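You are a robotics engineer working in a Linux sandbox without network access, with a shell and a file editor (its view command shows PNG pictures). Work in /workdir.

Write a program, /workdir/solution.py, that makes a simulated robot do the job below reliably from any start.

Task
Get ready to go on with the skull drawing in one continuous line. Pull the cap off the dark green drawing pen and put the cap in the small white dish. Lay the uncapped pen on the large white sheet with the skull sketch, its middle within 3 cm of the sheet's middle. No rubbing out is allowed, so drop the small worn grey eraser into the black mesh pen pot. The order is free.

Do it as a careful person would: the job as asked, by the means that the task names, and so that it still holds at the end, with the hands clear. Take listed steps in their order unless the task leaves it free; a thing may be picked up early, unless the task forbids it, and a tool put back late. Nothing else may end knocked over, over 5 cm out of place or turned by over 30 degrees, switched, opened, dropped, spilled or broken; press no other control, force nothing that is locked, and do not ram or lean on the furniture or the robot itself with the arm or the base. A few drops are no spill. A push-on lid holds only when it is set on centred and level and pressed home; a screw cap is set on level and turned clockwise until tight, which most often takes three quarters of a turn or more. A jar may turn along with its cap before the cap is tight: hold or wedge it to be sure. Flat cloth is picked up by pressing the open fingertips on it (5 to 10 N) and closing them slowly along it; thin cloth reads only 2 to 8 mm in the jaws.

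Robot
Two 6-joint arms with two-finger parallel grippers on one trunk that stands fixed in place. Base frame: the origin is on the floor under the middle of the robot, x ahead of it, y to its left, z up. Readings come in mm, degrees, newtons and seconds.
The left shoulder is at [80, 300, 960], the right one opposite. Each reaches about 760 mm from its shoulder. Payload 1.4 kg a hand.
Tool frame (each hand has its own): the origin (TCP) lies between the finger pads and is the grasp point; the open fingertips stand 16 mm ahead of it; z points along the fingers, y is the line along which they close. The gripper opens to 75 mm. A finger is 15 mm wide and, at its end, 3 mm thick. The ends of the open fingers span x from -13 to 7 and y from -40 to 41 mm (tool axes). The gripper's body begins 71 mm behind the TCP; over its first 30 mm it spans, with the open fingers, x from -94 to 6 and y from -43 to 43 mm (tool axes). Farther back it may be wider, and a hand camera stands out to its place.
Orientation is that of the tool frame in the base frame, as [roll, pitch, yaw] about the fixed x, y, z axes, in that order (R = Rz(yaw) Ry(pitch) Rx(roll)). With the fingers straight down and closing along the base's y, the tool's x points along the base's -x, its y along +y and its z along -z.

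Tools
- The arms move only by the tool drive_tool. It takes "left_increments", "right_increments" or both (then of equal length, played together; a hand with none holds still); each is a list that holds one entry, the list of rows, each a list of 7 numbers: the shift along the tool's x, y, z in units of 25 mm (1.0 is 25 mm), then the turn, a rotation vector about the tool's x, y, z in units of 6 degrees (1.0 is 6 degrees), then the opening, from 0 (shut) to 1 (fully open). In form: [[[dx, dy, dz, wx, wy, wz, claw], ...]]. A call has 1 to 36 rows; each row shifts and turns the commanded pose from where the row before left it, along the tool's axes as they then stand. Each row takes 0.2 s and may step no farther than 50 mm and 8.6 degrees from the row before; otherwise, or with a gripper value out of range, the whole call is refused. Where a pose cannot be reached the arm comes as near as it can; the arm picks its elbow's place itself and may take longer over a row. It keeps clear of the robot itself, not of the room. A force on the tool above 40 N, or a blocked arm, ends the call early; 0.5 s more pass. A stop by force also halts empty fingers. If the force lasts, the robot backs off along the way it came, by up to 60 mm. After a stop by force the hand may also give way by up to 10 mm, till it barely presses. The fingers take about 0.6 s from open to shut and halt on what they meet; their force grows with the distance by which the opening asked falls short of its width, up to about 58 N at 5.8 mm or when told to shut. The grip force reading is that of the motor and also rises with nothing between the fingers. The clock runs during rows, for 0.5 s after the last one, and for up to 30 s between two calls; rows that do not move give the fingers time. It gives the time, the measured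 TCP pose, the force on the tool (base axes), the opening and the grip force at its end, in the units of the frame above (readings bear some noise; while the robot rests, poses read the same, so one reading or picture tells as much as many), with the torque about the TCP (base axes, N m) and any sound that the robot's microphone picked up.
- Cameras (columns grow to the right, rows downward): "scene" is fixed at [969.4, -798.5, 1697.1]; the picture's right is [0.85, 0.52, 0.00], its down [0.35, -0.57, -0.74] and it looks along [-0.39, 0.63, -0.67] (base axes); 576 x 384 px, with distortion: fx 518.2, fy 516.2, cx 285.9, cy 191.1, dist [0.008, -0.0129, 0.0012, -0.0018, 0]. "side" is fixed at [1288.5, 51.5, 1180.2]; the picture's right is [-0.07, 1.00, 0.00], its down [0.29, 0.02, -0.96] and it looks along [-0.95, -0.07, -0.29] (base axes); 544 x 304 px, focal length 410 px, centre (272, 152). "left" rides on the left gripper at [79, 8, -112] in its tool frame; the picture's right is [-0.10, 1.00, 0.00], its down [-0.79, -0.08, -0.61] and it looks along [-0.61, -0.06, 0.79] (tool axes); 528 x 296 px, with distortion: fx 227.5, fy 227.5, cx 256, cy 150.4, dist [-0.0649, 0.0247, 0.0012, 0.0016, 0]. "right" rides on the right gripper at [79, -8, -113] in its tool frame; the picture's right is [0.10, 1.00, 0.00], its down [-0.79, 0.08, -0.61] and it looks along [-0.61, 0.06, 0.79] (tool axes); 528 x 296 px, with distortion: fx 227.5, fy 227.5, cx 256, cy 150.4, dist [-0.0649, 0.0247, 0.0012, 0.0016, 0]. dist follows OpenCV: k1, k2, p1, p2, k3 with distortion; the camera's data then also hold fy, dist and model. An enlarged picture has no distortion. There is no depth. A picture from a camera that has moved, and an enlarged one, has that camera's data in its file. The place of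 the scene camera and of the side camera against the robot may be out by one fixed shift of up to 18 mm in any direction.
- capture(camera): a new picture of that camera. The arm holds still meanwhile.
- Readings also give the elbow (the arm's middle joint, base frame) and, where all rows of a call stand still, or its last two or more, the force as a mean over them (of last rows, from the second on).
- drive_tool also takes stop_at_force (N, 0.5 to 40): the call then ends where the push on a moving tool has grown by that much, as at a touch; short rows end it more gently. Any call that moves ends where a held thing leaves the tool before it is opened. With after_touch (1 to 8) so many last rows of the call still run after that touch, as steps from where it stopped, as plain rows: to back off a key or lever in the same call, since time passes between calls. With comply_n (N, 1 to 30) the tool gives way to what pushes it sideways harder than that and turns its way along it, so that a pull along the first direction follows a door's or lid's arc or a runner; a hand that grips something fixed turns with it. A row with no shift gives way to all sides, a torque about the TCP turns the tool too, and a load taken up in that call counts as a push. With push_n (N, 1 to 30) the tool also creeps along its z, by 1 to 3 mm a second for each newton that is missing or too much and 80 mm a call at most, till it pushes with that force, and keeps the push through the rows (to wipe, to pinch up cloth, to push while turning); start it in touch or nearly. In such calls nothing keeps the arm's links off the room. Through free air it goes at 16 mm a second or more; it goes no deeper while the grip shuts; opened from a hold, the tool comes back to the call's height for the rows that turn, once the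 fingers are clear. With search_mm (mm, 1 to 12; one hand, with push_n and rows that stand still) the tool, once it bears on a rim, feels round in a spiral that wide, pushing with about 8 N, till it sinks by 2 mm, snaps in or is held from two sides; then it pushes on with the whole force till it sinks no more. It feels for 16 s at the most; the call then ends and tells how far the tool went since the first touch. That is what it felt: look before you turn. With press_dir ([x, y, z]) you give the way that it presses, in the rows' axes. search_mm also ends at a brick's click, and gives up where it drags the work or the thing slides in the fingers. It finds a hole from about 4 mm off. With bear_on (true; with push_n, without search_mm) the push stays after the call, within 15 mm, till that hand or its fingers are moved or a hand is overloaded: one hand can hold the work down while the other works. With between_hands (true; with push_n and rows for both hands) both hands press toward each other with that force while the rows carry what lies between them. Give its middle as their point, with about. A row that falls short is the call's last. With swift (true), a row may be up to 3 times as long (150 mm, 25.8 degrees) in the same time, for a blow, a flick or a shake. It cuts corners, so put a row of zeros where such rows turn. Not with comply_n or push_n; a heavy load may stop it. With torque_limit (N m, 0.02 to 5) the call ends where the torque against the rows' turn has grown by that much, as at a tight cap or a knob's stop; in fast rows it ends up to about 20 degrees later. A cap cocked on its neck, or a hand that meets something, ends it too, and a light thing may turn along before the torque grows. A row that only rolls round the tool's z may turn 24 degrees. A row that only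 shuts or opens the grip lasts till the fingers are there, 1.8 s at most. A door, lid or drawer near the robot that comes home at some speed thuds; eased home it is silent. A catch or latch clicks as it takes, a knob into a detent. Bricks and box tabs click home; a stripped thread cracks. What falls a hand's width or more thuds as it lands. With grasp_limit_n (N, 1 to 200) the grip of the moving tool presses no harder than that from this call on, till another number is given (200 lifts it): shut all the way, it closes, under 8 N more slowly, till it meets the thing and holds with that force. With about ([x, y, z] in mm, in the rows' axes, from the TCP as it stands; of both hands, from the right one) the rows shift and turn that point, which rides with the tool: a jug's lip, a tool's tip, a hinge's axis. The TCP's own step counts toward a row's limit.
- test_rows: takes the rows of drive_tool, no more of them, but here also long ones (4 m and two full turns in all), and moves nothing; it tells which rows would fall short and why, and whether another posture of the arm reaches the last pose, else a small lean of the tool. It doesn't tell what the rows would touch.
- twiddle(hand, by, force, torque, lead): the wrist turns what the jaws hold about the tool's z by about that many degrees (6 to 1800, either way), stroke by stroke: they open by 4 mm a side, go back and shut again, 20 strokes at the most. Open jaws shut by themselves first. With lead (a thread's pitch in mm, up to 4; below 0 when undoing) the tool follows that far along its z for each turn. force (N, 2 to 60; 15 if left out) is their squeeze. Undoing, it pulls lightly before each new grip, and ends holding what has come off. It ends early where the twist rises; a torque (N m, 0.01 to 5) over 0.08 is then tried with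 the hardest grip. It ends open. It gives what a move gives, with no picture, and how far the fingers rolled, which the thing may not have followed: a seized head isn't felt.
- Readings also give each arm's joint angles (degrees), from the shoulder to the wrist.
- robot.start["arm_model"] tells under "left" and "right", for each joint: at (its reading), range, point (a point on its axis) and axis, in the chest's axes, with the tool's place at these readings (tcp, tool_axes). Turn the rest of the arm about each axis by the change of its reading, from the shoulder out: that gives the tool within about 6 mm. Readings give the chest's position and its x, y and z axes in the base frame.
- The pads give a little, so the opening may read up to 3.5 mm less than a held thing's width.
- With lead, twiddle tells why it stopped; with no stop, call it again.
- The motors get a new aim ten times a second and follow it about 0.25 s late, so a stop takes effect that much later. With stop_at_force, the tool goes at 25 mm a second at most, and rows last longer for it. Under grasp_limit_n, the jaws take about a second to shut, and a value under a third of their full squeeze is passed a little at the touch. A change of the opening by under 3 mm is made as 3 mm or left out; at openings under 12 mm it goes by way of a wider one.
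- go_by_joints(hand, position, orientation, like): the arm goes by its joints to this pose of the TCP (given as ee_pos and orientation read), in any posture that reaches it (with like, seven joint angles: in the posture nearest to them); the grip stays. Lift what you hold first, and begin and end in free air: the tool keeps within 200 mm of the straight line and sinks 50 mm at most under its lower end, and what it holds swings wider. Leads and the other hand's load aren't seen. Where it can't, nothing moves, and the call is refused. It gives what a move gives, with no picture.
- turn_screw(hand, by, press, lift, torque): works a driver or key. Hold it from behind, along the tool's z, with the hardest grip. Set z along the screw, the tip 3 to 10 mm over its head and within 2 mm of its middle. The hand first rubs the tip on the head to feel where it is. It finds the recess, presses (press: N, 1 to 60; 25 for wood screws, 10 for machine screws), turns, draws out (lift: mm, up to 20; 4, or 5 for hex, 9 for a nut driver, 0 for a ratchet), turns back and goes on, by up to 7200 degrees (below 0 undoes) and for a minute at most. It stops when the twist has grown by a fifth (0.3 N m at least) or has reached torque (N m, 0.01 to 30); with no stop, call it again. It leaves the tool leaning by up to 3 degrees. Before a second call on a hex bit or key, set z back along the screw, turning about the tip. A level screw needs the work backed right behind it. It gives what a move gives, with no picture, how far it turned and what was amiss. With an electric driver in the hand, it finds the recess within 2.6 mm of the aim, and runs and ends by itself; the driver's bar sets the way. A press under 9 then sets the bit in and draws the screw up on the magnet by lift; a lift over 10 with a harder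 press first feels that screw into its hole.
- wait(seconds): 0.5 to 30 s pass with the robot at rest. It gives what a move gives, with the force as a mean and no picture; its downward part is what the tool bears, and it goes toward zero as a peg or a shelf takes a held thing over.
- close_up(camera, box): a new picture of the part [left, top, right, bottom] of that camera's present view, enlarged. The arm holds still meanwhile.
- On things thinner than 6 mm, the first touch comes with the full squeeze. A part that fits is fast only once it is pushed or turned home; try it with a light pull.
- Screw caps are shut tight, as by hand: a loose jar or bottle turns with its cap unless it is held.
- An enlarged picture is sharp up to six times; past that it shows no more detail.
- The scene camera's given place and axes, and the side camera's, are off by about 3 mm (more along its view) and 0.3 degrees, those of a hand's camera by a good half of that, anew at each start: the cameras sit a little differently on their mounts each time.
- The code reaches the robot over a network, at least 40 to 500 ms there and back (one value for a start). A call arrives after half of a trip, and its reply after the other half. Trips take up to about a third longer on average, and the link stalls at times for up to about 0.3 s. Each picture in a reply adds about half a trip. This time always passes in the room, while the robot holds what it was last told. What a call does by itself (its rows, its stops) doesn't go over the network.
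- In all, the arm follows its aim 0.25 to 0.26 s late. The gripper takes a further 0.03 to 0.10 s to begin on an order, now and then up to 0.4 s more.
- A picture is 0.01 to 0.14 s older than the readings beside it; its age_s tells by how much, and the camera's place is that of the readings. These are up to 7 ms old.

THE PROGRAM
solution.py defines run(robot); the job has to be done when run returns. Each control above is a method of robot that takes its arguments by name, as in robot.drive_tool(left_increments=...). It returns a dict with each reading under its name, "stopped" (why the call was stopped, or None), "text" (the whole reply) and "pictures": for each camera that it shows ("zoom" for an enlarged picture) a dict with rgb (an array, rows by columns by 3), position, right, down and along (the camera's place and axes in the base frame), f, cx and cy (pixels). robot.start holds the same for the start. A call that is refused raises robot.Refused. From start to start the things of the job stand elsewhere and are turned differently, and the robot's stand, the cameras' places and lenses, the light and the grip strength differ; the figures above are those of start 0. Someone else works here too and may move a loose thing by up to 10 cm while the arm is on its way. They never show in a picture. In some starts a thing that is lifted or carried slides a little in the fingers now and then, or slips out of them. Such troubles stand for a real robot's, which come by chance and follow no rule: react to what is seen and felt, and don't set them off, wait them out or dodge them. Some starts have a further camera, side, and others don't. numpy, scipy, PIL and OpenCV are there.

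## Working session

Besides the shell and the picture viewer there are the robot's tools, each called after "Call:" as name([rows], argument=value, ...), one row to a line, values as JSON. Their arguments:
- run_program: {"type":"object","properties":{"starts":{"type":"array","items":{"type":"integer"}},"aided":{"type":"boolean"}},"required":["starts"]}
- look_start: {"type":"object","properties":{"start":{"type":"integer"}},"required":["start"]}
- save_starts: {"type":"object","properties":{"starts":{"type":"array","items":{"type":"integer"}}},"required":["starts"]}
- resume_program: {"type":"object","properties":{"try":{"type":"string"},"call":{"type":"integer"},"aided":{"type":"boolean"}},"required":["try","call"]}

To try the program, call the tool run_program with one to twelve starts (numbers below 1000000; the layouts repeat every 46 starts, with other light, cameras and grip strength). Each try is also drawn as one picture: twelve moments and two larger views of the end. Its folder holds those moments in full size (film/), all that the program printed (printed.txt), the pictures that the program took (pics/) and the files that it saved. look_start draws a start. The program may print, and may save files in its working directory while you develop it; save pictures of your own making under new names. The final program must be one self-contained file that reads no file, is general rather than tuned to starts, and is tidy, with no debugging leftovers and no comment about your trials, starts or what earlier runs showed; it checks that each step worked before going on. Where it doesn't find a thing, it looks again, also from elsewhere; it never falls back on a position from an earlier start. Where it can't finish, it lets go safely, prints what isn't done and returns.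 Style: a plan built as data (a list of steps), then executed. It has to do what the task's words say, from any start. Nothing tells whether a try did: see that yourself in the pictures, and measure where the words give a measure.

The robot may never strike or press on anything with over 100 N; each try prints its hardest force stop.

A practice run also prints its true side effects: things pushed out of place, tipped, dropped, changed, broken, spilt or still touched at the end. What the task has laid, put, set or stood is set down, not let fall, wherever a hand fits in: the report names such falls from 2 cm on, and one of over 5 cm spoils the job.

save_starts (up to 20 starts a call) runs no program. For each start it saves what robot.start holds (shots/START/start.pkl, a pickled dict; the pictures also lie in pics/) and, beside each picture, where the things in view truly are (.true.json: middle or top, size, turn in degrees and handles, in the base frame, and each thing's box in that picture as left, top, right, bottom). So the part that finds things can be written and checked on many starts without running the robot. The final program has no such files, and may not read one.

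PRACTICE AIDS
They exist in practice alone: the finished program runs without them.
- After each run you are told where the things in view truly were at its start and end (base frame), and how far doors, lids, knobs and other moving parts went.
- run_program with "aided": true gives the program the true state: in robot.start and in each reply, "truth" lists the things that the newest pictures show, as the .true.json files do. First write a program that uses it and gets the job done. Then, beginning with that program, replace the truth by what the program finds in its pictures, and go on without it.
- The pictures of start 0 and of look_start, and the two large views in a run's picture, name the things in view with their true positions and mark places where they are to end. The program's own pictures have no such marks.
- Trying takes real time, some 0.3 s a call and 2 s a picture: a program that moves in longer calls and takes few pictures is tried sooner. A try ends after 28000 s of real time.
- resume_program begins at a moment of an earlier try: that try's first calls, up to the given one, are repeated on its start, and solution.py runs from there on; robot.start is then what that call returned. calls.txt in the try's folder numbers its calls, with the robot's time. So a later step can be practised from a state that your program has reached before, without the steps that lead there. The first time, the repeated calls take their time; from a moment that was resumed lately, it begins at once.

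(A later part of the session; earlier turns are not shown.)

View /workdir/runs/029_start23/film.png

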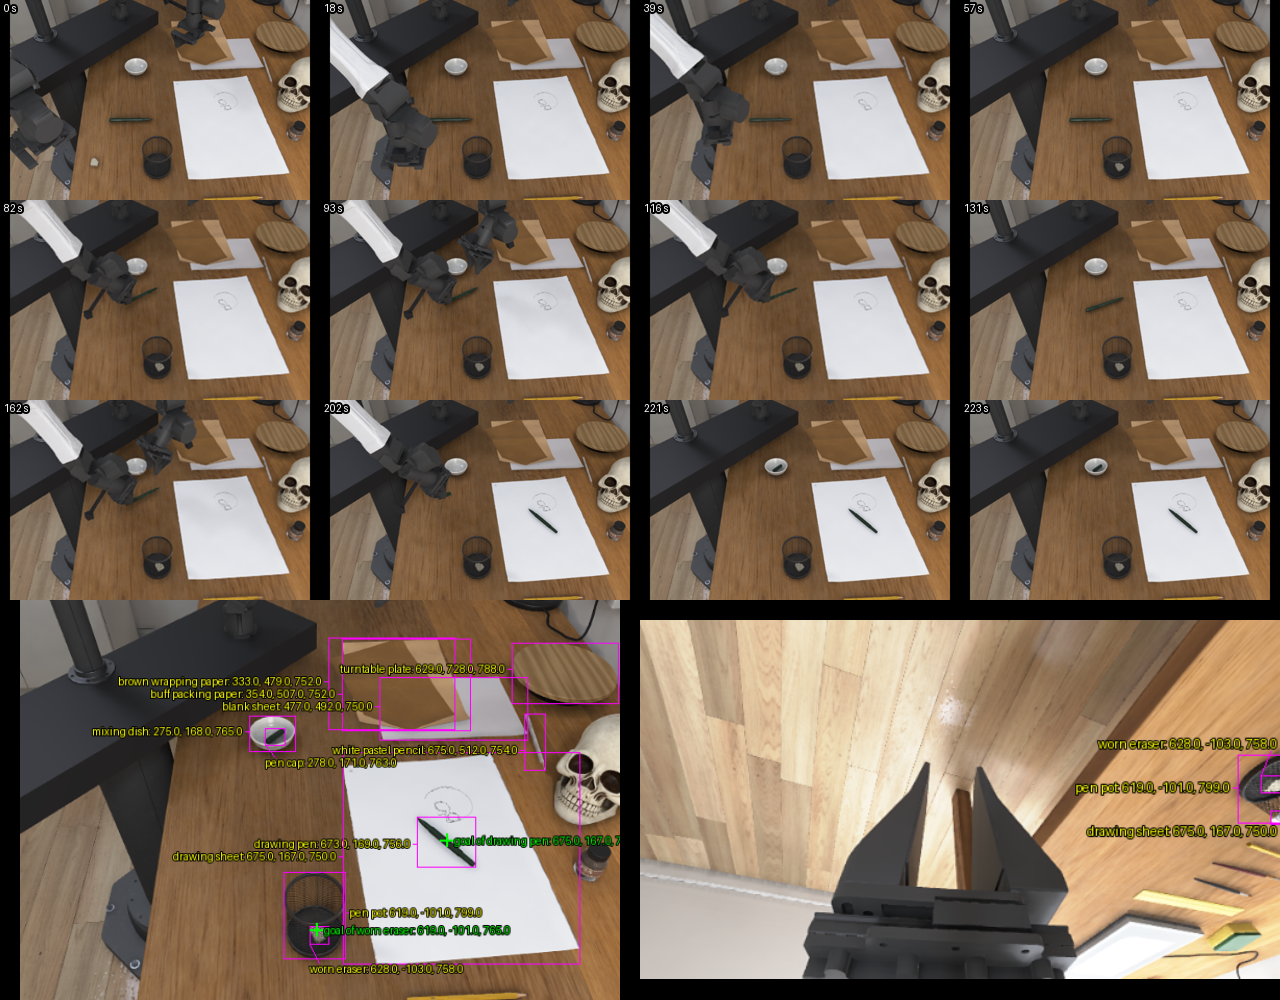

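```bash
cd /workdir; cat src/e_job.py
```

```text
# ---------------------------------------------------------------------------- picking up and setting down

@dataclass
class Handling:
    widths: tuple         # what the jaws may read on it
    opening: float        # how wide they come down on it
    squeeze: float        # N
    facings: tuple        # headings of the hand against the thing's yaw


@dataclass
class Target:
    floor: float          # height of the fingertips as they let go
    heights: tuple        # how far over that the hand stops to look
    tilts: tuple          # by how much its lean may differ from that at the grasp
    upset: float          # cost of each degree of that
    touch: bool = False   # whether it sinks on till it touches


HANDLING = {
    "eraser": Handling((14, 34), 52, 25, tuple(range(0, 360, 10))),
    "capped pen": Handling((7, 19), 38, 50, (0, 180)),
    "pen": Handling((7, 15), 38, 40, (0, 180)),
    "cap": Handling((7, 19), 38, 30, (0, 180)),
}
TARGETS = {
    "pot": Target(DESK + POT_HEIGHT - 6, (46, 26), tuple(range(-40, 81, 10)), 0.025),
    "dish": Target(DESK + 11, (HOVER, 26), (-16, -8, 0, 8, 16), 0.25),
    "sheet": Target(DESK + 1, (30,), (0,), 0.0, touch=True),
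}
LEANS = np.arange(-16.0, 45.0, 6.0)
SKID = 0.07               # how far a hand slides outward as it presses on the desk, for each degree of lean
CAP_MIDDLE = 59.0
CAPPED_LENGTH = 140
CAP_GRIPS = combinations([180], [36, 42], [CAP_MIDDLE + 6])
BARREL_GRIPS = combinations([0], [37], [-18])
RIM_GRIPS = combinations([-90, 90], LEANS, [POT_RADIUS])
POT_SHIFT = 35.0          # how far from its place the pot may be set
RECOIL = LIFT_OFF + ((55, HOVER + 5), (110, HOVER + 5))


def pair_up(spots, grips):
    """Every grip at every spot, as ways."""
    spots, grips = np.reshape(spots, (3, -1)), np.reshape(grips, (3, -1))
    return np.vstack([np.repeat(spots, grips.shape[1], 1), np.tile(grips, spots.shape[1])])


def eraser_grips(facings):
    """For each facing, the eraser's width in the jaws, and how far beyond its middle both of them bear on it."""
    ahead, across = (ERASER_FACE @ direction(facings + angle)[:, :2].T for angle in (0, 90))
    met = np.array([np.where(side > side.max(0) - 2, ahead, np.nan) for side in (across, -across)])
    return np.ptp(across, axis=0), (np.nanmin(met, 1).max(0) + np.nanmax(met, 1).min(0)) / 2


def cheapest(ways, cost):
    if not np.isfinite(cost.min(initial=np.inf)):
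        raise Trouble("the hand can't get there")
    return ways[:, cost.argmin()]


class Job:
    """What the steps of the plan do, and how they are checked."""

    def __init__(self, robot):
        self.desk = Desk(robot)
        self.hands, self.spots = self.desk.hands, self.desk.spots
        self.first_views = [(View(robot.start["pictures"][hand.name]), hand, hand.read_joints) for hand in self.hands]
        self.free = None              # for each point of the map, how far bare desk reaches round it
        self.capped = True            # None where only a look can tell
        self.delivered = set()
        self.pot_home = None          # where the pot stood, once it has had to be moved

    def holder(self, name):
        return next((hand for hand in self.hands if hand.load and hand.load.name == name), None)

    def free_hands(self):
        if all(hand.load for hand in self.hands):
            raise Trouble("no hand is free")
        return [hand for hand in self.hands if not hand.load]

    def descend(self, hand, name, costs, floor, heights):
        """Come down over a thing by stages, looking anew at each; gives the way to stand at it."""
        way, stage = cheapest(*costs()), 0
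        for _ in range(9):
            position, axes = holding_pose(way, floor)
            back = direction(way[2] + way[3]) * way[4] * max(heights[stage] - 55, 0) / 50
            stands = position + np.linspace(heights[stage] * UP - back, min(heights[stage], HOVER) * UP, 5)
            reached = np.isfinite(hand.linkage.strain(hand.linkage.joints(stands, axes)))
            (hand.move if stage else hand.travel)(stands[reached.argmax()], axes)
            self.desk.watch(name, None if name == "sheet" else hand, widely=not stage)
            way = cheapest(*costs())
            new_position, new_axes = holding_pose(way, floor)
            if length(new_position - position) > 14 or length(rotation_vector(axes.T @ new_axes)) > 14:
                hand.rise(position[2] - DESK + HOVER)
                stage = 0
            elif stage == len(heights) - 1:
                return way
            else:
                stage += 1
        raise Trouble(f"the {name} doesn't stay put")

    def pick_costs(self, hand, name, grips, extra):
        ways = pair_up(self.spots[name], grips)
        if name == "eraser":
            widths, beyond = eraser_grips(ways[3])
            ways[:2] += beyond * direction(ways[2] + ways[3])[:, :2].T
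            extra = extra + 1.5 * (widths - widths.min())
        return ways, hand.rate(ways, DESK, HANDLING[name].opening, [name], extra + hand.detour(ways, DESK))

    def take(self, hand, name, grips, extra=0.0, heights=(120, HOVER, 15)):
        """Close the jaws on a thing that lies on the desk, by the best of the grips."""
        handling = HANDLING[name]
        hand.set_jaws(handling.opening)
        way = self.descend(hand, name, lambda: self.pick_costs(hand, name, grips, extra), DESK, heights)
        position, axes = holding_pose(way, DESK)
        outward = (position - hand.linkage.points[0]) * [1, 1, 0]
        hand.sink(position - SKID * way[4] * outward / length(outward), axes)
        hand.set_jaws(0.0, grasp_limit_n=handling.squeeze)
        if not handling.widths[0] < hand.width < handling.widths[1]:
            raise Trouble(f"the jaws read {hand.width:.0f} mm, which is not the {name}")
        hand.load = Load(name, way[3:].copy(), hand.width)

    def lift(self, hand):
        del self.spots[hand.load.name]
        hand.rise(HOVER + 14)

    def shift_pot(self, goal):
        """Carry the pot a little way by its rim."""
        floor, opening = DESK + POT_HEIGHT - 20, 36

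        def costs(hand):
            ways = pair_up(combinations(*self.spots["pot"][:2, None], range(0, 360, 15)), RIM_GRIPS)
            later = hand.strain(np.vstack([np.broadcast_to(goal[:2, None], ways[:2].shape), ways[2:]]), floor)
            return ways, hand.rate(ways, floor, opening, [], later + hand.detour(ways, floor))

        hand = min(self.free_hands(), key=lambda hand: costs(hand)[1].min())
        hand.other.park()
        hand.set_jaws(opening)
        way = self.descend(hand, "pot", lambda: costs(hand), floor, (55, 36))
        hand.sink(*holding_pose(way, floor), touch=False)
        hand.set_jaws(0.0, grasp_limit_n=20)
        (position, axes), shift = hand.pose, np.r_[goal[:2] - way[:2], 0]
        hand.move(position + 18 * UP, axes)
        hand.move(position + 18 * UP + shift, axes)
        hand.sink(position + shift, axes)
        hand.release(opening)
        self.spots["pot"] = goal
        hand.rise(POT_HEIGHT + HOVER)
        hand.park()
        self.desk.find("pot")

    def make_room(self, name, grips):
        """Where the pot stands in the way of every grasp of a thing, set it a little to the side."""
        def cost(pot):
            actual, self.spots["pot"] = self.spots["pot"], pot
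            best = min(self.pick_costs(hand, name, grips, 0.0)[1].min() for hand in self.free_hands())
            self.spots["pot"] = actual
            return best

        def vacant(pot):
            return all(SHAPES[other].gap(placed(ring(POT_RADIUS) + 8 * UP, pot), spot).min() > 12
                       for other, spot in self.spots.items() if other not in ("pot", "sheet"))

        if "pot" in self.spots and not np.isfinite(cost(self.spots["pot"])):
            self.pot_home = self.spots["pot"].copy() if self.pot_home is None else self.pot_home
            goals = np.array([*filter(vacant, self.pot_home + ring(POT_SHIFT, 12))])
            self.shift_pot(cheapest(goals.T, np.array([*map(cost, goals)])))

    def fetch(self, name, onward):
        """Pick a thing up by its middle; onward(hand, lean) is the cost of what is to follow."""
        self.desk.find(name)
        grips, offers = combinations(HANDLING[name].facings, LEANS, [0]), []
        self.make_room(name, grips)
        for hand in self.free_hands():
            later = [min(onward(hand, lean), 40) + abs(lean - 8) / 25 for lean in LEANS]
            extra = np.interp(grips[1], LEANS, later)
            offers.append((self.pick_costs(hand, name, grips, extra)[1].min(), hand, extra))
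        _, hand, extra = min(offers, key=lambda offer: offer[0])
        hand.other.park()
        self.take(hand, name, grips, extra)
        self.lift(hand)
        return hand

    def ways_to(self, target, grip):
        facing, lean, along = grip
        leans = [lean + tilt for tilt in TARGETS[target].tilts if -25 < lean + tilt < 85]
        return combinations(*self.spots[target][:2, None], range(0, 360, 10), [facing], leans, [along])

    def delivery_costs(self, hand, target):
        place, load = TARGETS[target], hand.load
        ways = self.ways_to(target, load.grip)
        extra = hand.detour(ways, place.floor) + place.upset * np.abs(ways[4] - load.grip[1])
        return ways, hand.rate(ways, place.floor, load.width + RELEASE, [load.name], extra)

    def deliver(self, hand, target):
        """Bring what the hand holds to its target and let go there."""
        place, name = TARGETS[target], hand.load.name
        for _ in range(3):
            way = self.descend(hand, target, lambda: self.delivery_costs(hand, target), place.floor, place.heights)
            position, axes = holding_pose(way, place.floor)
            hand.move(position + 14 * UP, axes)
            hand.sink(position, axes, place.touch)
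            self.desk.watch(target)
            if length(self.spots[target][:2] - way[:2]) < 18:
                hand.release()
                self.delivered.add(name)
                if name == "pen":
                    self.spots[name] = way[:3].copy()
            hand.rise(position[2] - DESK + HOVER + 10)
            if not hand.load:
                return
        raise Trouble(f"the {target} doesn't stay put")

    def set_aside(self, hand, taker=None, grips=None, sweep=LIFT_OFF):
        """Set the load on bare desk, still held, and so that taker can get at it by one of the grips."""
        load, calibration = hand.load, self.desk.calibration
        spots = combinations(range(280, 601, 20), range(-260, 261, 20), range(0, 360, 15))
        outline = SHAPES[load.name].points[::5] @ inverse(turn(UP, spots[2]))
        cells = np.int32(calibration.to_map(spots[:2].T[:, None] + outline[..., :2], calibration.state) - REGION[0])
        free = self.free[cells[..., 1], cells[..., 0]].min(-1)
        spots, free = spots[:, free > 4], free[free > 4]
        ways, ignore = pair_up(spots, load.grip), [load.name] + ([taker.name, hand.name] if taker else [])
        extra, later = 8 * ramp(free, 35, 0) ** 2 + hand.detour(ways, DESK), 0.0
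        if taker:
            later = np.minimum(taker.strain(pair_up(spots, grips), DESK), 1e3).reshape(-1, grips.shape[1]).min(1)
        cost = hand.rate(ways, DESK, load.width + RELEASE, ignore, extra + later, load, sweep)
        if taker:
            cost = taker.rate(pair_up(spots, grips), DESK, HANDLING[load.name].opening, ignore,
                              np.repeat(cost - later, grips.shape[1]), None, sweep).reshape(-1, grips.shape[1]).min(1)
        way = cheapest(ways, cost)
        position, axes = holding_pose(way, DESK)
        hand.travel(position + HOVER * UP, axes)
        self.desk.hand_view(hand)
        hand.move(position + 14 * UP, axes)
        hand.sink(position, axes)
        self.spots[load.name] = way[:3].copy()

    def pull_apart(self, cap_hand, pen_hand, ahead):
        """Draw the hands apart along the pen till the cap comes off.

        The arms bend a long way before the pull is strong enough, so each step also sets the hands
        straight again. They work high enough to spring back freely when the cap lets go.
        """
        hands, outward = (cap_hand, pen_hand), np.array([ahead, -ahead])
        starts, attitudes = zip(*(hand.pose for hand in hands))

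        def shift_to(shifts, keep_lag, rows):
            self.desk.drive({hand: hand.line(start + shift, axes, rows)
                             for hand, start, shift, axes in zip(hands, starts, shifts, attitudes)}, keep_lag)
            return np.array([hand.pose[0] for hand in hands]) - starts

        shifts = shift_to([HOVER * UP] * 2, False, 5)
        for _ in range(15):
            parted = np.sum(shifts * outward)
            if parted > 55:
                shift_to(outward * [[20], [70]] + (HOVER + 3) * UP, False, 8)
                return
            level = HOVER + 3 - min(hand.lag[2] for hand in hands)
            shifts = shift_to(np.r_[shifts.mean(0)[:2], level] + (parted / 2 + 11) * outward, True, 3)
        raise Trouble("the cap does not come off")

    # ------------------------------------------------------------------------ what the steps do

    def survey(self):
        """Map the grain of the desk, find the things, and note where the desk is bare."""
        for hand in self.hands:
            hand.park()
        views = [self.desk.scene_view(), *self.desk.tiles()]
        calibration = self.desk.calibration
        calibration.draw_map(views)
        for name in ("sheet", "dish", "pot", "eraser", "capped pen"):
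            with contextlib.suppress(Trouble):
                self.desk.find(name, views)
        if len(self.spots) < 3:
            raise Trouble("most of the things are not to be seen")
        bare, outlines = np.uint8(calibration.bare), []
        for name, spot in self.spots.items():
            points = calibration.to_map(placed(SHAPES[name].points, spot)[:, :2], calibration.state)
            outlines.append(cv2.convexHull(np.int32(points - REGION[0])))
            if name in HANDLING:
                cv2.polylines(bare, outlines[-1:], True, 1, 40)
        between = cv2.fillConvexPoly(np.zeros_like(bare), cv2.convexHull(np.vstack(outlines)), 1)
        bare = cv2.morphologyEx(bare, cv2.MORPH_CLOSE, np.ones((5, 5)))
        self.free = cv2.distanceTransform(bare & between, cv2.DIST_L2, 3)
        for view, hand, joints in self.first_views:
            self.desk.learn_from(view, hand, joints)

    def bring(self, name, target):
        """Take a thing to its target, by way of a second grasp where the first doesn't reach there."""
        def onward(hand, lean):
            return hand.strain(self.ways_to(target, (0, lean, 0)), TARGETS[target].floor).min()

        if target not in self.spots:
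            self.desk.find(target)
        hand = self.holder(name) or self.fetch(name, onward)
        hand.other.park()
        if not np.isfinite(self.delivery_costs(hand, target)[1].min()):
            taker, lean = min(itertools.product(self.hands, LEANS), key=lambda choice: onward(*choice))
            self.set_aside(hand, taker, combinations((0, 180), [lean], [0]))
            hand.release()
            hand.park()
            hand = self.fetch(name, onward)
        self.deliver(hand, target)
        hand.park()

    def uncap(self):
        """One hand lays the pen across the robot's front by its cap, the other takes the barrel, both pull."""
        name = "capped pen"
        if "sheet" not in self.spots:
            self.desk.find("sheet")
        pen_hand = min(self.hands, key=lambda hand: length(hand.rest[:2] - self.spots["sheet"][:2]))
        cap_hand = pen_hand.other
        pen_hand.park()
        self.desk.find(name)
        steep = np.abs(CAP_GRIPS[1] - 42) / 4
        if not np.isfinite(self.pick_costs(cap_hand, name, CAP_GRIPS, steep)[1].min()):
            hand = self.fetch(name, lambda *_: 0.0)
            self.set_aside(hand, cap_hand, CAP_GRIPS)
            hand.release()
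            hand.park()
        self.take(cap_hand, name, CAP_GRIPS, steep)
        self.lift(cap_hand)
        self.set_aside(cap_hand, pen_hand, BARREL_GRIPS, RECOIL)
        self.take(pen_hand, name, BARREL_GRIPS, heights=(90, HOVER, 15))
        self.capped, spot = None, self.spots.pop(name)
        ahead = direction(spot[2])
        for hand in self.hands:
            hand.load.grip[2] = (carried(NIP[None], *hand.pose)[0] - spot) @ ahead
        self.pull_apart(cap_hand, pen_hand, ahead)
        pen_hand.load.name, cap_hand.load.name = "pen", "cap"
        cap_hand.load.grip[2] -= CAP_MIDDLE
        self.capped = False

    def let_go(self, names):
        """Set down those of the things named that are held, and bring the free hands to rest."""
        holders = [hand for hand in self.hands if hand.load and hand.load.name in names]
        if len(holders) == 2 and holders[0].load.name == holders[1].load.name:
                self.desk.drive({hand: hand.line(np.r_[hand.pose[0][:2], DESK + 12], hand.pose[1], 12)
                                 for hand in holders}, False)
            for hand in holders:
                hand.load = None
        for hand in sorted(self.hands, key=lambda hand: bool(hand.load)):
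                if hand.load and hand in holders:
                    if hand.load.name not in self.spots:
                        self.set_aside(hand)
                    hand.release()
                elif not hand.load and hand.opening == 0:
                    hand.release()
                hand.park()

    # ------------------------------------------------------------------------ how the steps are checked

    def surveyed(self):
        return self.free is not None

    def eraser_in_pot(self):
        if self.holder("eraser") or "eraser" in self.spots:
            return False
        if shows_eraser(self.desk.find("pot")):
            return True
        return "eraser" in self.delivered and not self.desk.sight("eraser", self.desk.scene_view(), None)

    def uncapped(self):
        if self.capped is None:
            self.spots.pop("capped pen", None)
            self.capped = rod_length(self.desk.find("pen")) > CAPPED_LENGTH
            if self.capped:
                del self.spots["pen"]
        return not self.capped

    def pen_on_sheet(self):
        if self.holder("pen"):
            return False
        sheet = self.desk.find("sheet")
        return length(self.desk.find("pen", [sheet.view]).spot[:2] - sheet.spot[:2]) < 22

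    def cap_in_dish(self):
        if self.holder("cap"):
            return False
        return shows_cap(self.desk.find("dish"))

    def hands_clear(self):
        return all(hand.parked and not hand.load for hand in self.hands)


# ---------------------------------------------------------------------------- the plan

@dataclass(eq=False)
class Step:
    task: str
    do: Callable
    check: Callable
    after: tuple = ()     # steps that must be done first
    handles: tuple = ()   # things that are set down again if the step goes wrong


SURVEY = Step("find the things on the desk", Job.survey, Job.surveyed)
UNCAP = Step("pull the cap off the pen", Job.uncap, Job.uncapped, (SURVEY,), ("capped pen",))
PLAN = [
    SURVEY,
    Step("drop the eraser into the pot", lambda job: job.bring("eraser", "pot"), Job.eraser_in_pot,
         (SURVEY,), ("eraser",)),
    UNCAP,
    Step("lay the pen on the middle of the sheet", lambda job: job.bring("pen", "sheet"), Job.pen_on_sheet,
         (UNCAP,), ("pen",)),
    Step("put the cap in the dish", lambda job: job.bring("cap", "dish"), Job.cap_in_dish,
         (UNCAP,), ("cap",)),
    Step("take the hands clear", lambda job: job.let_go(HANDLING), Job.hands_clear),
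]
TRIES = 6


def carry_out(job, step, tries):
    """Work at a step till its check passes; gives what is wrong where it has to be left for now."""
    while True:
        before = tries[step]
        try:
            if step.check(job):
                return None
            if before == TRIES:
                return "it does not look done"
            tries[step] += 1
            step.do(job)
        except Exception as trouble:
            tries[step] = min(before + 1, TRIES)
            job.let_go(step.handles)
            if before == TRIES or any(hand.load for hand in job.hands):
                return str(trouble)


def run(robot):
    """Go through the plan till a whole round finds nothing more to try."""
    job, tries, spent = Job(robot), collections.Counter(), None
    while spent != sum(tries.values()):
        undone, spent = {}, sum(tries.values())
        for step in PLAN:
            waiting = any(earlier in undone for earlier in step.after)
            reason = "an earlier step is not done" if waiting else carry_out(job, step, tries)
            if reason is not None:
                undone[step] = reason
    for step, reason in undone.items():
        print(f"Not done: {step.task} ({reason}).")
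    if not undone:
        print("The job is done.")
```

```bash
cd /workdir; sed -n 74,125p runs/029_start23/calls.txt | tr '\n' ';'; echo; ls runs/029_start23/pics | grep png | sed -n 55,130p | tr '\n' ' '; cat dev/build.sh; cat dev/tr.sh
```

```text
74 83.2 s drive_tool;75 88.3 s drive_tool;76 88.5 s capture;77 89.4 s capture;78 90.4 s drive_tool;79 90.5 s capture;80 91.4 s capture;81 92.5 s drive_tool;82 92.6 s capture;83 93.5 s capture;84 95.3 s drive_tool;85 95.4 s capture;86 97.3 s drive_tool;87 97.4 s capture;88 98.9 s drive_tool;89 99.9 s drive_tool;90 100.8 s drive_tool;91 102.4 s drive_tool;92 104.1 s drive_tool;93 105.3 s drive_tool;94 106.6 s drive_tool;95 108.2 s drive_tool;96 110.4 s drive_tool;97 115.3 s drive_tool;98 116.5 s drive_tool;99 116.6 s capture;100 118.5 s drive_tool;101 120.1 s drive_tool;102 120.9 s drive_tool;103 121.8 s drive_tool;104 122.8 s drive_tool;105 124.3 s drive_tool;106 125.7 s drive_tool;107 130.0 s drive_tool;108 130.1 s capture;109 130.5 s close_up;110 130.8 s capture;111 131.1 s close_up;112 132.3 s drive_tool;113 136.3 s drive_tool;114 136.5 s capture;115 137.3 s capture;116 139.9 s drive_tool;117 140.1 s capture;118 142.0 s drive_tool;119 142.1 s capture;120 143.6 s drive_tool;121 144.4 s drive_tool;122 145.5 s drive_tool;123 146.3 s drive_tool;124 147.8 s drive_tool;125 149.2 s drive_tool;
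130_right.png 132_right.png 141_right.png 150_left.png 151_scene.png 153_left.png 155_left.png 172_scene.png 176_scene.png 181_scene.png 182_zoom.png 184_right.png 185_scene.png 187_right.png 188_scene.png 191_scene.png 196_scene.png 197_zoom.png 198_scene.png 199_zoom.png 200_scene.png 201_zoom.png 202_scene.png 203_zoom.png #!/bin/bash
# build.sh [verbosity]  -> practice build;  build.sh final -> clean file
cd /workdir
cat src/*.py > solution.py
if [ "$1" != final ]; then echo "VERBOSE=${1:-0}" >> solution.py; cat dev/hooks.py >> solution.py; for f in "${@:2}"; do cat $f >> solution.py; done; fi
python3 -m py_compile solution.py && wc -l solution.py
#!/bin/bash
# tr.sh RUNPREFIX [from-pattern] [to-pattern]
d=$(ls -d /workdir/runs/$1* | tail -1)
grep -v -E "capture|close_up|^park|^find" $d/trace.txt | sed -n "/${2:-.}/,/${3:-NEVERMATCH}/p" | sed -e "s/('true', /T/; s/ \+/ /g; s/\[ /[/g" | cut -c1-${W:-140}
```

```bash
cd /workdir; cat src/d_hands.py
```

```text
# ---------------------------------------------------------------------------- moving a hand

HOVER = 40.0
RELEASE = 12.0
LIFT_OFF = ((0, 6), (0, 20), (0, HOVER))


@dataclass
class Load:
    name: str
    grip: np.ndarray      # facing, lean, along
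    width: float          # what the jaws read when they took it

    @property
    def points(self):
        position, axes = holding_pose(np.r_[0.0, 0.0, 0.0, self.grip], 0.0)
        return (SHAPES[self.name].points[::2] - position) @ axes


class Hand:
    """One arm. Poses and joint angles are the true ones, as far as the calibration knows them."""

    def __init__(self, desk, name, slot):
        self.desk, self.name, self.slot = desk, name, slot
        self.linkage = Linkage(desk.reading["arm_model"][name], desk.reading["chest position"])
        self.side = np.sign(self.linkage.points[0][1])
        self.rest = np.array([300.0, 480.0 * self.side, DESK + 200])
        self.opening = FULL_OPENING
        self.aim = self.read_joints
        self.load = None

    @property
    def other(self):
        return next(hand for hand in self.desk.hands if hand is not self)

    @property
    def width(self):
        return self.desk.reading[f"{self.name}_gripper_width"]

    @property
    def read_joints(self):
        position, orientation = (self.desk.reading[f"{self.name}_{key}"] for key in ("ee_pos", "orientation"))
        axes = Rotation.from_euler("xyz", orientation, degrees=True).as_matrix()
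        return self.linkage.joints(np.array(position), axes)

    @property
    def joints(self):
        return self.read_joints + self.desk.calibration.state[self.slot]

    @property
    def pose(self):
        return self.linkage.pose(self.joints)

    @property
    def lag(self):
        """From where the TCP is to where it is told to be."""
        return self.linkage.pose(self.aim)[0] - self.linkage.pose(self.read_joints)[0]

    @property
    def parked(self):
        return length(self.pose[0] - self.rest) < 50

    def parts(self):
        """The hand and its arm as convex point sets in the base frame."""
        places, axes = self.linkage.chain(self.joints)
        links = [sausage(start, end, 45) for start, end in zip(places[1:5], places[2:6])]
        return [carried(part, places[-1], axes) for part in [*fingers(self.width), *BODY, CAMERA]] + links

    def room(self, position, axes, opening, ignore, load=None):
        """At each pose, the hand's distance from the things and the robot, and its height over the desk."""
        shape = [np.unique(np.vstack(fingers(opening)), axis=0), *BODY, CAMERA] + ([load.points] if load else [])
        points = carried(np.vstack(shape), position, axes)
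        gaps = [length(points - np.clip(points, *CROSSBAR))]
        gaps += [SHAPES[name].gap(points, spot) for name, spot in self.desk.spots.items()
                 if SHAPES[name].wall and name not in ignore]
        if self.other.name not in ignore:
            gaps.append(cKDTree(np.vstack(self.other.parts())).query(points, distance_upper_bound=60)[0])
        return np.min(gaps, (0, -1)), points[..., 2].min(-1) - DESK

    def strain(self, ways, floor):
        """The joints' cost of each way of standing at a thing, and of hovering over it."""
        position, axes = holding_pose(ways, floor)
        return sum(self.linkage.strain(self.linkage.joints(position + rise * UP, axes)) for rise in (0, HOVER))

    def detour(self, ways, floor):
        """A small cost for the distance that the joints have to go."""
        return length(self.linkage.joints(*holding_pose(ways, floor)) - self.joints) / 80

    def rate(self, ways, floor, opening, ignore, extra, load=None, sweep=LIFT_OFF):
        """The cost of each way. For the likeliest, the room counts at each (back, up) of the sweep."""
        rough = self.strain(ways, floor) + extra
        best = np.argsort(rough)[:min(300, np.isfinite(rough).sum())]
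        cost = np.full(len(rough), np.inf)
        if len(best):
            position, axes = holding_pose(ways[:, best], floor)
            ahead = direction(ways[2, best] + ways[3, best])
            room = np.min([self.room(position - back * ahead + up * UP, axes, opening, ignore, load)[0]
                           for back, up in sweep], 0)
            cost[best] = np.where(room > 2, rough[best] + 12 * ramp(room, 22, 2) ** 2, np.inf)
        return cost

    def rows(self, path, keep_lag):
        """Rows for a path of joint angles. The lag of the arm behind its aim is kept, or else let go."""
        lag = np.linspace(1, float(keep_lag), len(path) + 1)[:, None] * (self.aim - self.read_joints)
        aims = np.vstack([self.joints, path]) - self.desk.calibration.state[self.slot] + lag
        self.aim = aims[-1]
        position, axes = self.linkage.pose(aims)
        shifts = turned(inverse(axes[:-1]), np.diff(position, axis=0)) / 25
        turns = rotation_vector(inverse(axes[:-1]) @ axes[1:]) / 6
        return np.c_[shifts, turns, np.full(len(shifts), self.opening / FULL_OPENING)].tolist()

    def line(self, position, axes, count):
        return np.linspace(self.joints, self.linkage.joints(position, axes), count + 1)[1:]

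    def move(self, position, axes, keep_lag=True):
        path = self.linkage.between(self.joints, self.linkage.joints(position, axes), 12)
        self.desk.drive({self: path}, keep_lag)

    def settle(self, position, axes):
        """Make up for the friction that leaves the soft arm beside its aim; it may stay above it."""
        for _ in range(3):
            at, at_axes = self.pose
            if length((position - at)[:2]) < 2.5 and length(rotation_vector(at_axes.T @ axes)) < 1.5:
                return
            self.move(np.r_[position[:2], min(position[2], at[2])], axes)

    def rise(self, height):
        """Go straight up till the TCP is about this high over the desk."""
        position, axes = self.pose
        if position[2] < DESK + height - 8:
            self.move(np.r_[position[:2], DESK + height + 5], axes, keep_lag=False)

    def routes(self, position, axes):
        """Paths to a pose, ever higher: at first by raising the hand, at last by raising the whole arm."""
        linkage, start = self.linkage, self.joints
        end = linkage.within_limits(position, axes)
        overpasses = [[linkage.within_limits(np.r_[at[:2], max(at[2], DESK + level)], at_axes)
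                       for at, at_axes in (self.pose, (position, axes))] for level in (0, 75, 110, 145, 180, 220)]
        overpasses += [np.array([start, end]) - [0, lift, 0, 0, 0, 0] for lift in (12, 24)]
        for overpass in overpasses:
            stops = [start, *overpass, end]
            yield np.vstack([start] + [linkage.between(first, second, 20 if self.load else 35)
                                       for first, second in zip(stops, stops[1:]) if length(second - first) > 0.1])

    def travel(self, position, axes):
        """Go to a pose by the lowest route that keeps clear of everything."""
        self.rise(HOVER)
        least, best = np.inf, None
        for path in self.routes(position, axes):
            shortfall = self.shortfall(path)
            if shortfall < least:
                least, best = shortfall, path
            if least <= 0:
                break
        if best is None:
            raise Trouble(f"the {self.name} hand has no clear route")
        if len(best) > 1:
            self.desk.drive({self: best[1:]}, keep_lag=False)

    def shortfall(self, path):
        """By how much a path comes too close to anything; less room will do near ends that have little."""
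        position, axes = self.linkage.pose(path)
        gone = np.r_[0, np.cumsum(length(np.diff(position[:, :2], axis=0)))]
        ignore = [self.load.name] if self.load else []
        worst = 0.0
        for room, wanted in zip(self.room(position, axes, self.width, ignore, self.load), (30, 24)):
            if room.min() < min(6, room[0] - 3, room[-1] - 3):
                return np.inf
            needed = np.minimum(room[0] + gone / 6, room[-1] + (gone[-1] - gone) / 6) - 4
            worst = max(worst, np.max(np.minimum(needed, wanted) - room))
        return worst

    def sink(self, position, axes, touch=True):
        """Go the last bit straight down, in short steps, till the hand no longer follows."""
        self.settle(position + 14 * UP, axes)
        self.move(position - 2 * UP, axes)
        stalls = 0
        while touch:
            at, at_axes = self.pose
            self.move(at - 5 * UP, at_axes)
            stalled = at[2] - self.pose[0][2] < 1.8
            if stalled and at[2] < position[2] + 6 + 5 * stalls:
                return
            stalls += stalled
            if stalls > 2 or self.pose[0][2] < position[2] - 12:
                raise Trouble(f"the {self.name} hand finds no surface where it should touch one")

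    def set_jaws(self, opening, rows=1, **options):
        self.opening = min(opening, FULL_OPENING)
        widths = np.linspace(np.clip(self.width, 0, FULL_OPENING), self.opening, rows + 1)[1:]
        steps = [[0.0] * 6 + [float(width / FULL_OPENING)] for width in widths]
        self.desk.call("drive_tool", **{f"{self.name}_increments": [steps]}, **options)

    def release(self, wider=RELEASE):
        """Take the press off, then open slowly and no wider than need be."""
        self.load = None
        if self.lag[2] < -6:
            self.move(self.pose[0] - (self.lag[2] + 2) * UP, self.pose[1])
        self.set_jaws(self.width + wider, rows=4)

    def park(self):
        """Stand off to the side, out of the scene camera's way; a hand with a load stays where it is."""
        if not (self.load or self.parked):
            self.rise(HOVER + 20)
            self.travel(self.rest, tool_axes(30 * self.side, 0))


# ---------------------------------------------------------------------------- looking

LOOKOUTS = ((330, 260, 0), (330, 60, -20), (450, 120, -20), (450, 300, 10), (260, 260, -70))


class Desk:
    """The robot at its desk: its readings, its pictures, and where it has seen the things."""

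    def __init__(self, robot):
        self.robot = robot
        self.reading = dict(robot.start)
        self.camera = View(robot.start["pictures"]["scene"])
        self.calibration = Calibration(self.camera.position)
        self.hands = [Hand(self, "left", slice(3, 9)), Hand(self, "right", slice(9, 15))]
        self.spots = {}

    def call(self, control, **arguments):
        try:
            reply = getattr(self.robot, control)(**arguments)
        except self.robot.Refused as refusal:
            raise Trouble(f"{control} was refused: {refusal}") from refusal
        self.reading.update(reply)
        return reply

    def drive(self, paths, keep_lag):
        """Play paths of joint angles, one for each hand that moves, and see that the loads are kept."""
        rows = {f"{hand.name}_increments": hand.rows(path, keep_lag) for hand, path in paths.items()}
        try:
            for first in range(0, max(map(len, rows.values())), 36):
                reply = self.call("drive_tool", **{key: [value[first:first + 36]] for key, value in rows.items()})
                lost = [hand for hand in self.hands if hand.load and hand.width < 0.6 * hand.load.width]
                for hand in lost:
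                    hand.load = None
                if set(lost) & set(paths):
                    raise Trouble("it slipped out of the fingers")
                if reply["stopped"]:
                    raise Trouble(f"a move was stopped: {reply['stopped']}")
        except Trouble:
            for hand in paths:
                hand.aim = hand.read_joints
            raise

    def scene_view(self, points=None):
        """A picture from the scene camera, enlarged to these points if any are given."""
        shift = self.calibration.state[:3]
        if points is None:
            view = View(self.call("capture", camera="scene")["pictures"]["scene"])
        else:
            pixels = self.camera.pixels(points - shift)[0]
            size = np.array(self.camera.size, float)
            half = size / 2 * np.clip(np.max(np.ptp(pixels, axis=0) / size), 1 / 6, 1)
            middle = np.clip((pixels.min(0) + pixels.max(0)) / 2, half, size - half)
            box = np.r_[middle - half, middle + half].tolist()
            view = View(self.call("close_up", camera="scene", box=box)["pictures"]["zoom"], self.camera.white)
        view.position += shift
        for hand in self.hands:
            view.hide(hand.parts(), 8)
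        return view

    def close_view(self, name, spot):
        points = placed(SHAPES[name].points, spot)
        return self.scene_view(np.vstack([points + offset for offset in ring(55, 4)]))

    def tiles(self):
        """Four enlarged pictures that cover the desk."""
        middles = REGION.mean(0) + combinations((-165, 130), (-210, 190)).T
        return [self.scene_view(block([*middle - 170, DESK], [*middle + 170, DESK], 500)) for middle in middles]

    def hand_view(self, hand):
        """A picture from a hand, which also brings the calibration up to date."""
        picture = self.call("capture", camera=hand.name)["pictures"][hand.name]
        return self.learn_from(View(picture), hand, hand.read_joints)

    def learn_from(self, view, hand, joints):
        calibration, before = self.calibration, self.calibration.state
        view.hide([carried(part, *hand.linkage.pose(joints)) for part in fingers(hand.width) + BODY], 2)
        calibration.corrected(view, hand, joints, before).hide(hand.other.parts(), 6)
        if calibration.update(view, hand, joints):
            for spot in self.spots.values():
                spot[:2] = calibration.from_map(calibration.to_map(spot[:2], before), calibration.state)
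        return calibration.corrected(view, hand, joints, calibration.state)

    def search_views(self):
        """Ever more thorough looks at the desk."""
        yield self.scene_view()
        for hand in self.hands:
            hand.park()
        yield self.scene_view()
        yield from self.tiles()
        for hand in self.hands:
            if not (hand.load or hand.other.load):
                for x, y, heading in LOOKOUTS:
                    hand.travel(np.array([x, y * hand.side, DESK + 170]), tool_axes(heading * hand.side, 0))
                    yield self.hand_view(hand)
                hand.park()

    def beside_pot(self, name, view):
        """The view for finding a thing in: what shows in or through the pot's mesh doesn't count."""
        if name == "pot" or "pot" not in self.spots:
            return view
        return view.without([placed(SHAPES["pot"].points, self.spots["pot"])], 2)

    def sight(self, name, view, last, within=None):
        return find_in(self.beside_pot(name, view), name, last, within)

    def find(self, name, views=()):
        """Look for a thing in the views given, then in more and more, and note where it is."""
        for view in itertools.chain(views, self.search_views()):
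            sighting = self.sight(name, view, self.spots.get(name))
            if sighting and name != "sheet":
                closer = self.close_view(name, sighting.spot)
                if shows_place(self.beside_pot(name, closer), name, sighting.spot):
                    sighting = self.sight(name, closer, sighting.spot)
            if sighting:
                self.spots[name] = sighting.spot
                return sighting
        self.spots.pop(name, None)
        raise Trouble(f"the {name} is nowhere to be seen")

    def follow(self, name, view, within):
        """Note where a thing is, if the view shows it near its last place; a poor sighting there only confirms it."""
        last = self.spots[name]
        sighting = self.sight(name, view, last, within)
        if sighting and (sighting.match > SHAPES[name].match[0] + 0.15 or length(sighting.spot[:2] - last[:2]) > 22):
            self.spots[name] = sighting.spot
        return sighting

    def watch(self, name, hand=None, widely=False):
        """Keep track of a thing, and widely of all the others too.

        A hand sees a small thing that it is about to take better than the scene camera does.
        """
        close = hand and self.hand_view(hand)
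        seen = close and SHAPES[name].middle < 10 and self.follow(name, close, 35)
        if seen and not widely:
            return
        scene = self.scene_view()
        seen = seen or self.follow(name, scene, NUDGE) or close and self.follow(name, close, 35)
        for other in sorted(self.spots.keys() - {name}) if widely else ():
            self.follow(other, scene, NUDGE)
        views = [self.beside_pot(name, view) for view in (close, scene) if view]
        if not seen and any(shows_gone(view, name, self.spots[name]) for view in views):
            raise Trouble(f"the {name} is no longer where it was")
```

```bash
cd /workdir; cat dev/hooks.py | head -120; dev/build.sh 0
```

```text
# ============ practice hooks (never in the final file)
import pickle, time, traceback
np.set_printoptions(suppress=True, linewidth=200, precision=1)
LOG = []; LINES = []; VERBOSE = globals().get('VERBOSE', 0)
TN = {'capped pen': 'drawing pen', 'pen': 'drawing pen', 'cap': 'pen cap', 'eraser': 'worn eraser', 'dish': 'mixing dish', 'pot': 'pen pot', 'sheet': 'drawing sheet'}
def say(*a, level=1):
    s = ' '.join(str(x) for x in a); LINES.append(s)
    if level <= VERBOSE: print(s)
_call = Desk.call; NCALL = [0]
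def call(self, control, **kw):
    r = _call(self, control, **kw); NCALL[0] += 1
    if control == 'drive_tool':
        for h in self.hands:
            k = h.name + '_increments'
            if k in kw:
                p, R = h.pose
                say(' ', NCALL[0], r['t'], h.name[0], 'n%d' % len(kw[k][0]), p, 'lean %.1f' % np.degrees(np.arccos(-R[2, 2])), 'roll %.1f' % np.degrees(np.arcsin(R[2, 1])), 'lag', h.linkage.pose(h.aim)[0] - h.linkage.pose(h.read_joints)[0], 'F', r[h.name + '_ft_force'], 'w', h.width, r[h.name + '_gripper_force'],
                    {a: b for a, b in kw.items() if 'incr' not in a} or '', r['stopped'] or '', r['text'][r['text'].find('sound'):][:80] if 'sound' in r['text'] else '', level=2)
    else:
        pic = dict(list(r['pictures'].values())[0]); pic['rgb'] = cv2.imencode('.png', pic['rgb'])[1]
        LOG.append(dict(n=NCALL[0], cam=kw.get('camera'), zoom=control == 'close_up', pic=pic, truth=r.get('truth'), state=self.calibration.state.copy(), spots={k: v.copy() for k, v in self.spots.items()},
                        read={k: v for k, v in self.reading.items() if k not in ('pictures', 'truth', 'text')}))
        say(' ', NCALL[0], control, kw.get('camera'), 'pic', len(LOG) - 1, level=3)
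    return r
Desk.call = call
_upd = Calibration.update
def upd(self, view, hand, joints):
    p0 = hand.linkage.pose(joints + self.state[hand.slot])[0]; ok = _upd(self, view, hand, joints)
    say('   cal', hand.name[0], ok, hand.linkage.pose(joints + self.state[hand.slot])[0] - p0, 's', self.state[:3], level=2)
    if LOG and LOG[-1]['cam'] == hand.name: LOG[-1]['state'] = self.state.copy()
    return ok
Calibration.update = upd
_fi = find_in
def find_in(view, name, last=None, *a, **k):
    s = _fi(view, name, last, *a, **k)
    T = {t['name']: t for t in (LOG[-1]['truth'] or [])} if LOG else {}
    say('   see', name, 'pic', len(LOG) - 1, None if s is None else '%s %.2f/%.2f' % (s.spot, s.match, s.seen), ('true', T[TN[name]].get('centre')) if TN[name] in T else '', level=2)
    return s
def traced(cls, name):
    f = getattr(cls, name)
    def g(self, *a, **k):
        say(name, *[getattr(x, 'name', x) for x in a if isinstance(x, (str, Hand))], level=1)
        try: return f(self, *a, **k)
        except Exception as e:
            if not hasattr(e, 'told'): e.told = 1; say('!! call', NCALL[0], name, e if isinstance(e, Trouble) else traceback.format_exc()[-700:], level=0)
            raise
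    setattr(cls, name, g)
for n in ('take', 'deliver', 'set_aside', 'fetch', 'shift_pot', 'pull_apart', 'let_go'): traced(Job, n)
traced(Desk, 'find'); traced(Hand, 'park')
def wrap_step(st):
    do, check = st.do, st.check
    def d(job):
        say('== STEP', st.task, level=1)
        try: return do(job)
        except Exception as e:
            if not hasattr(e, 'told'): e.told = 1; say('!! call', NCALL[0], st.task, e if isinstance(e, Trouble) else traceback.format_exc()[-700:], level=0)
            raise
    def c(job):
        try: r = check(job)
        except Exception as e:
            say('!! call', NCALL[0], 'check', st.task, e if isinstance(e, Trouble) else traceback.format_exc()[-700:], level=0); raise
        say('== check', st.task, r, level=1); return r
    st.do, st.check = d, c
for st in PLAN: wrap_step(st)
_run = run
def run(robot):
    t = time.process_time()
    try: _run(robot)
    except Exception: print(traceback.format_exc()[-1500:])
    finally:
        print('calls', NCALL[0], 'pics', len(LOG), 'cpu %.0f' % (time.process_time() - t))
        pickle.dump(LOG, open('log.pkl', 'wb')); open('trace.txt', 'w').write('\n'.join(LINES))
1606 solution.py
```

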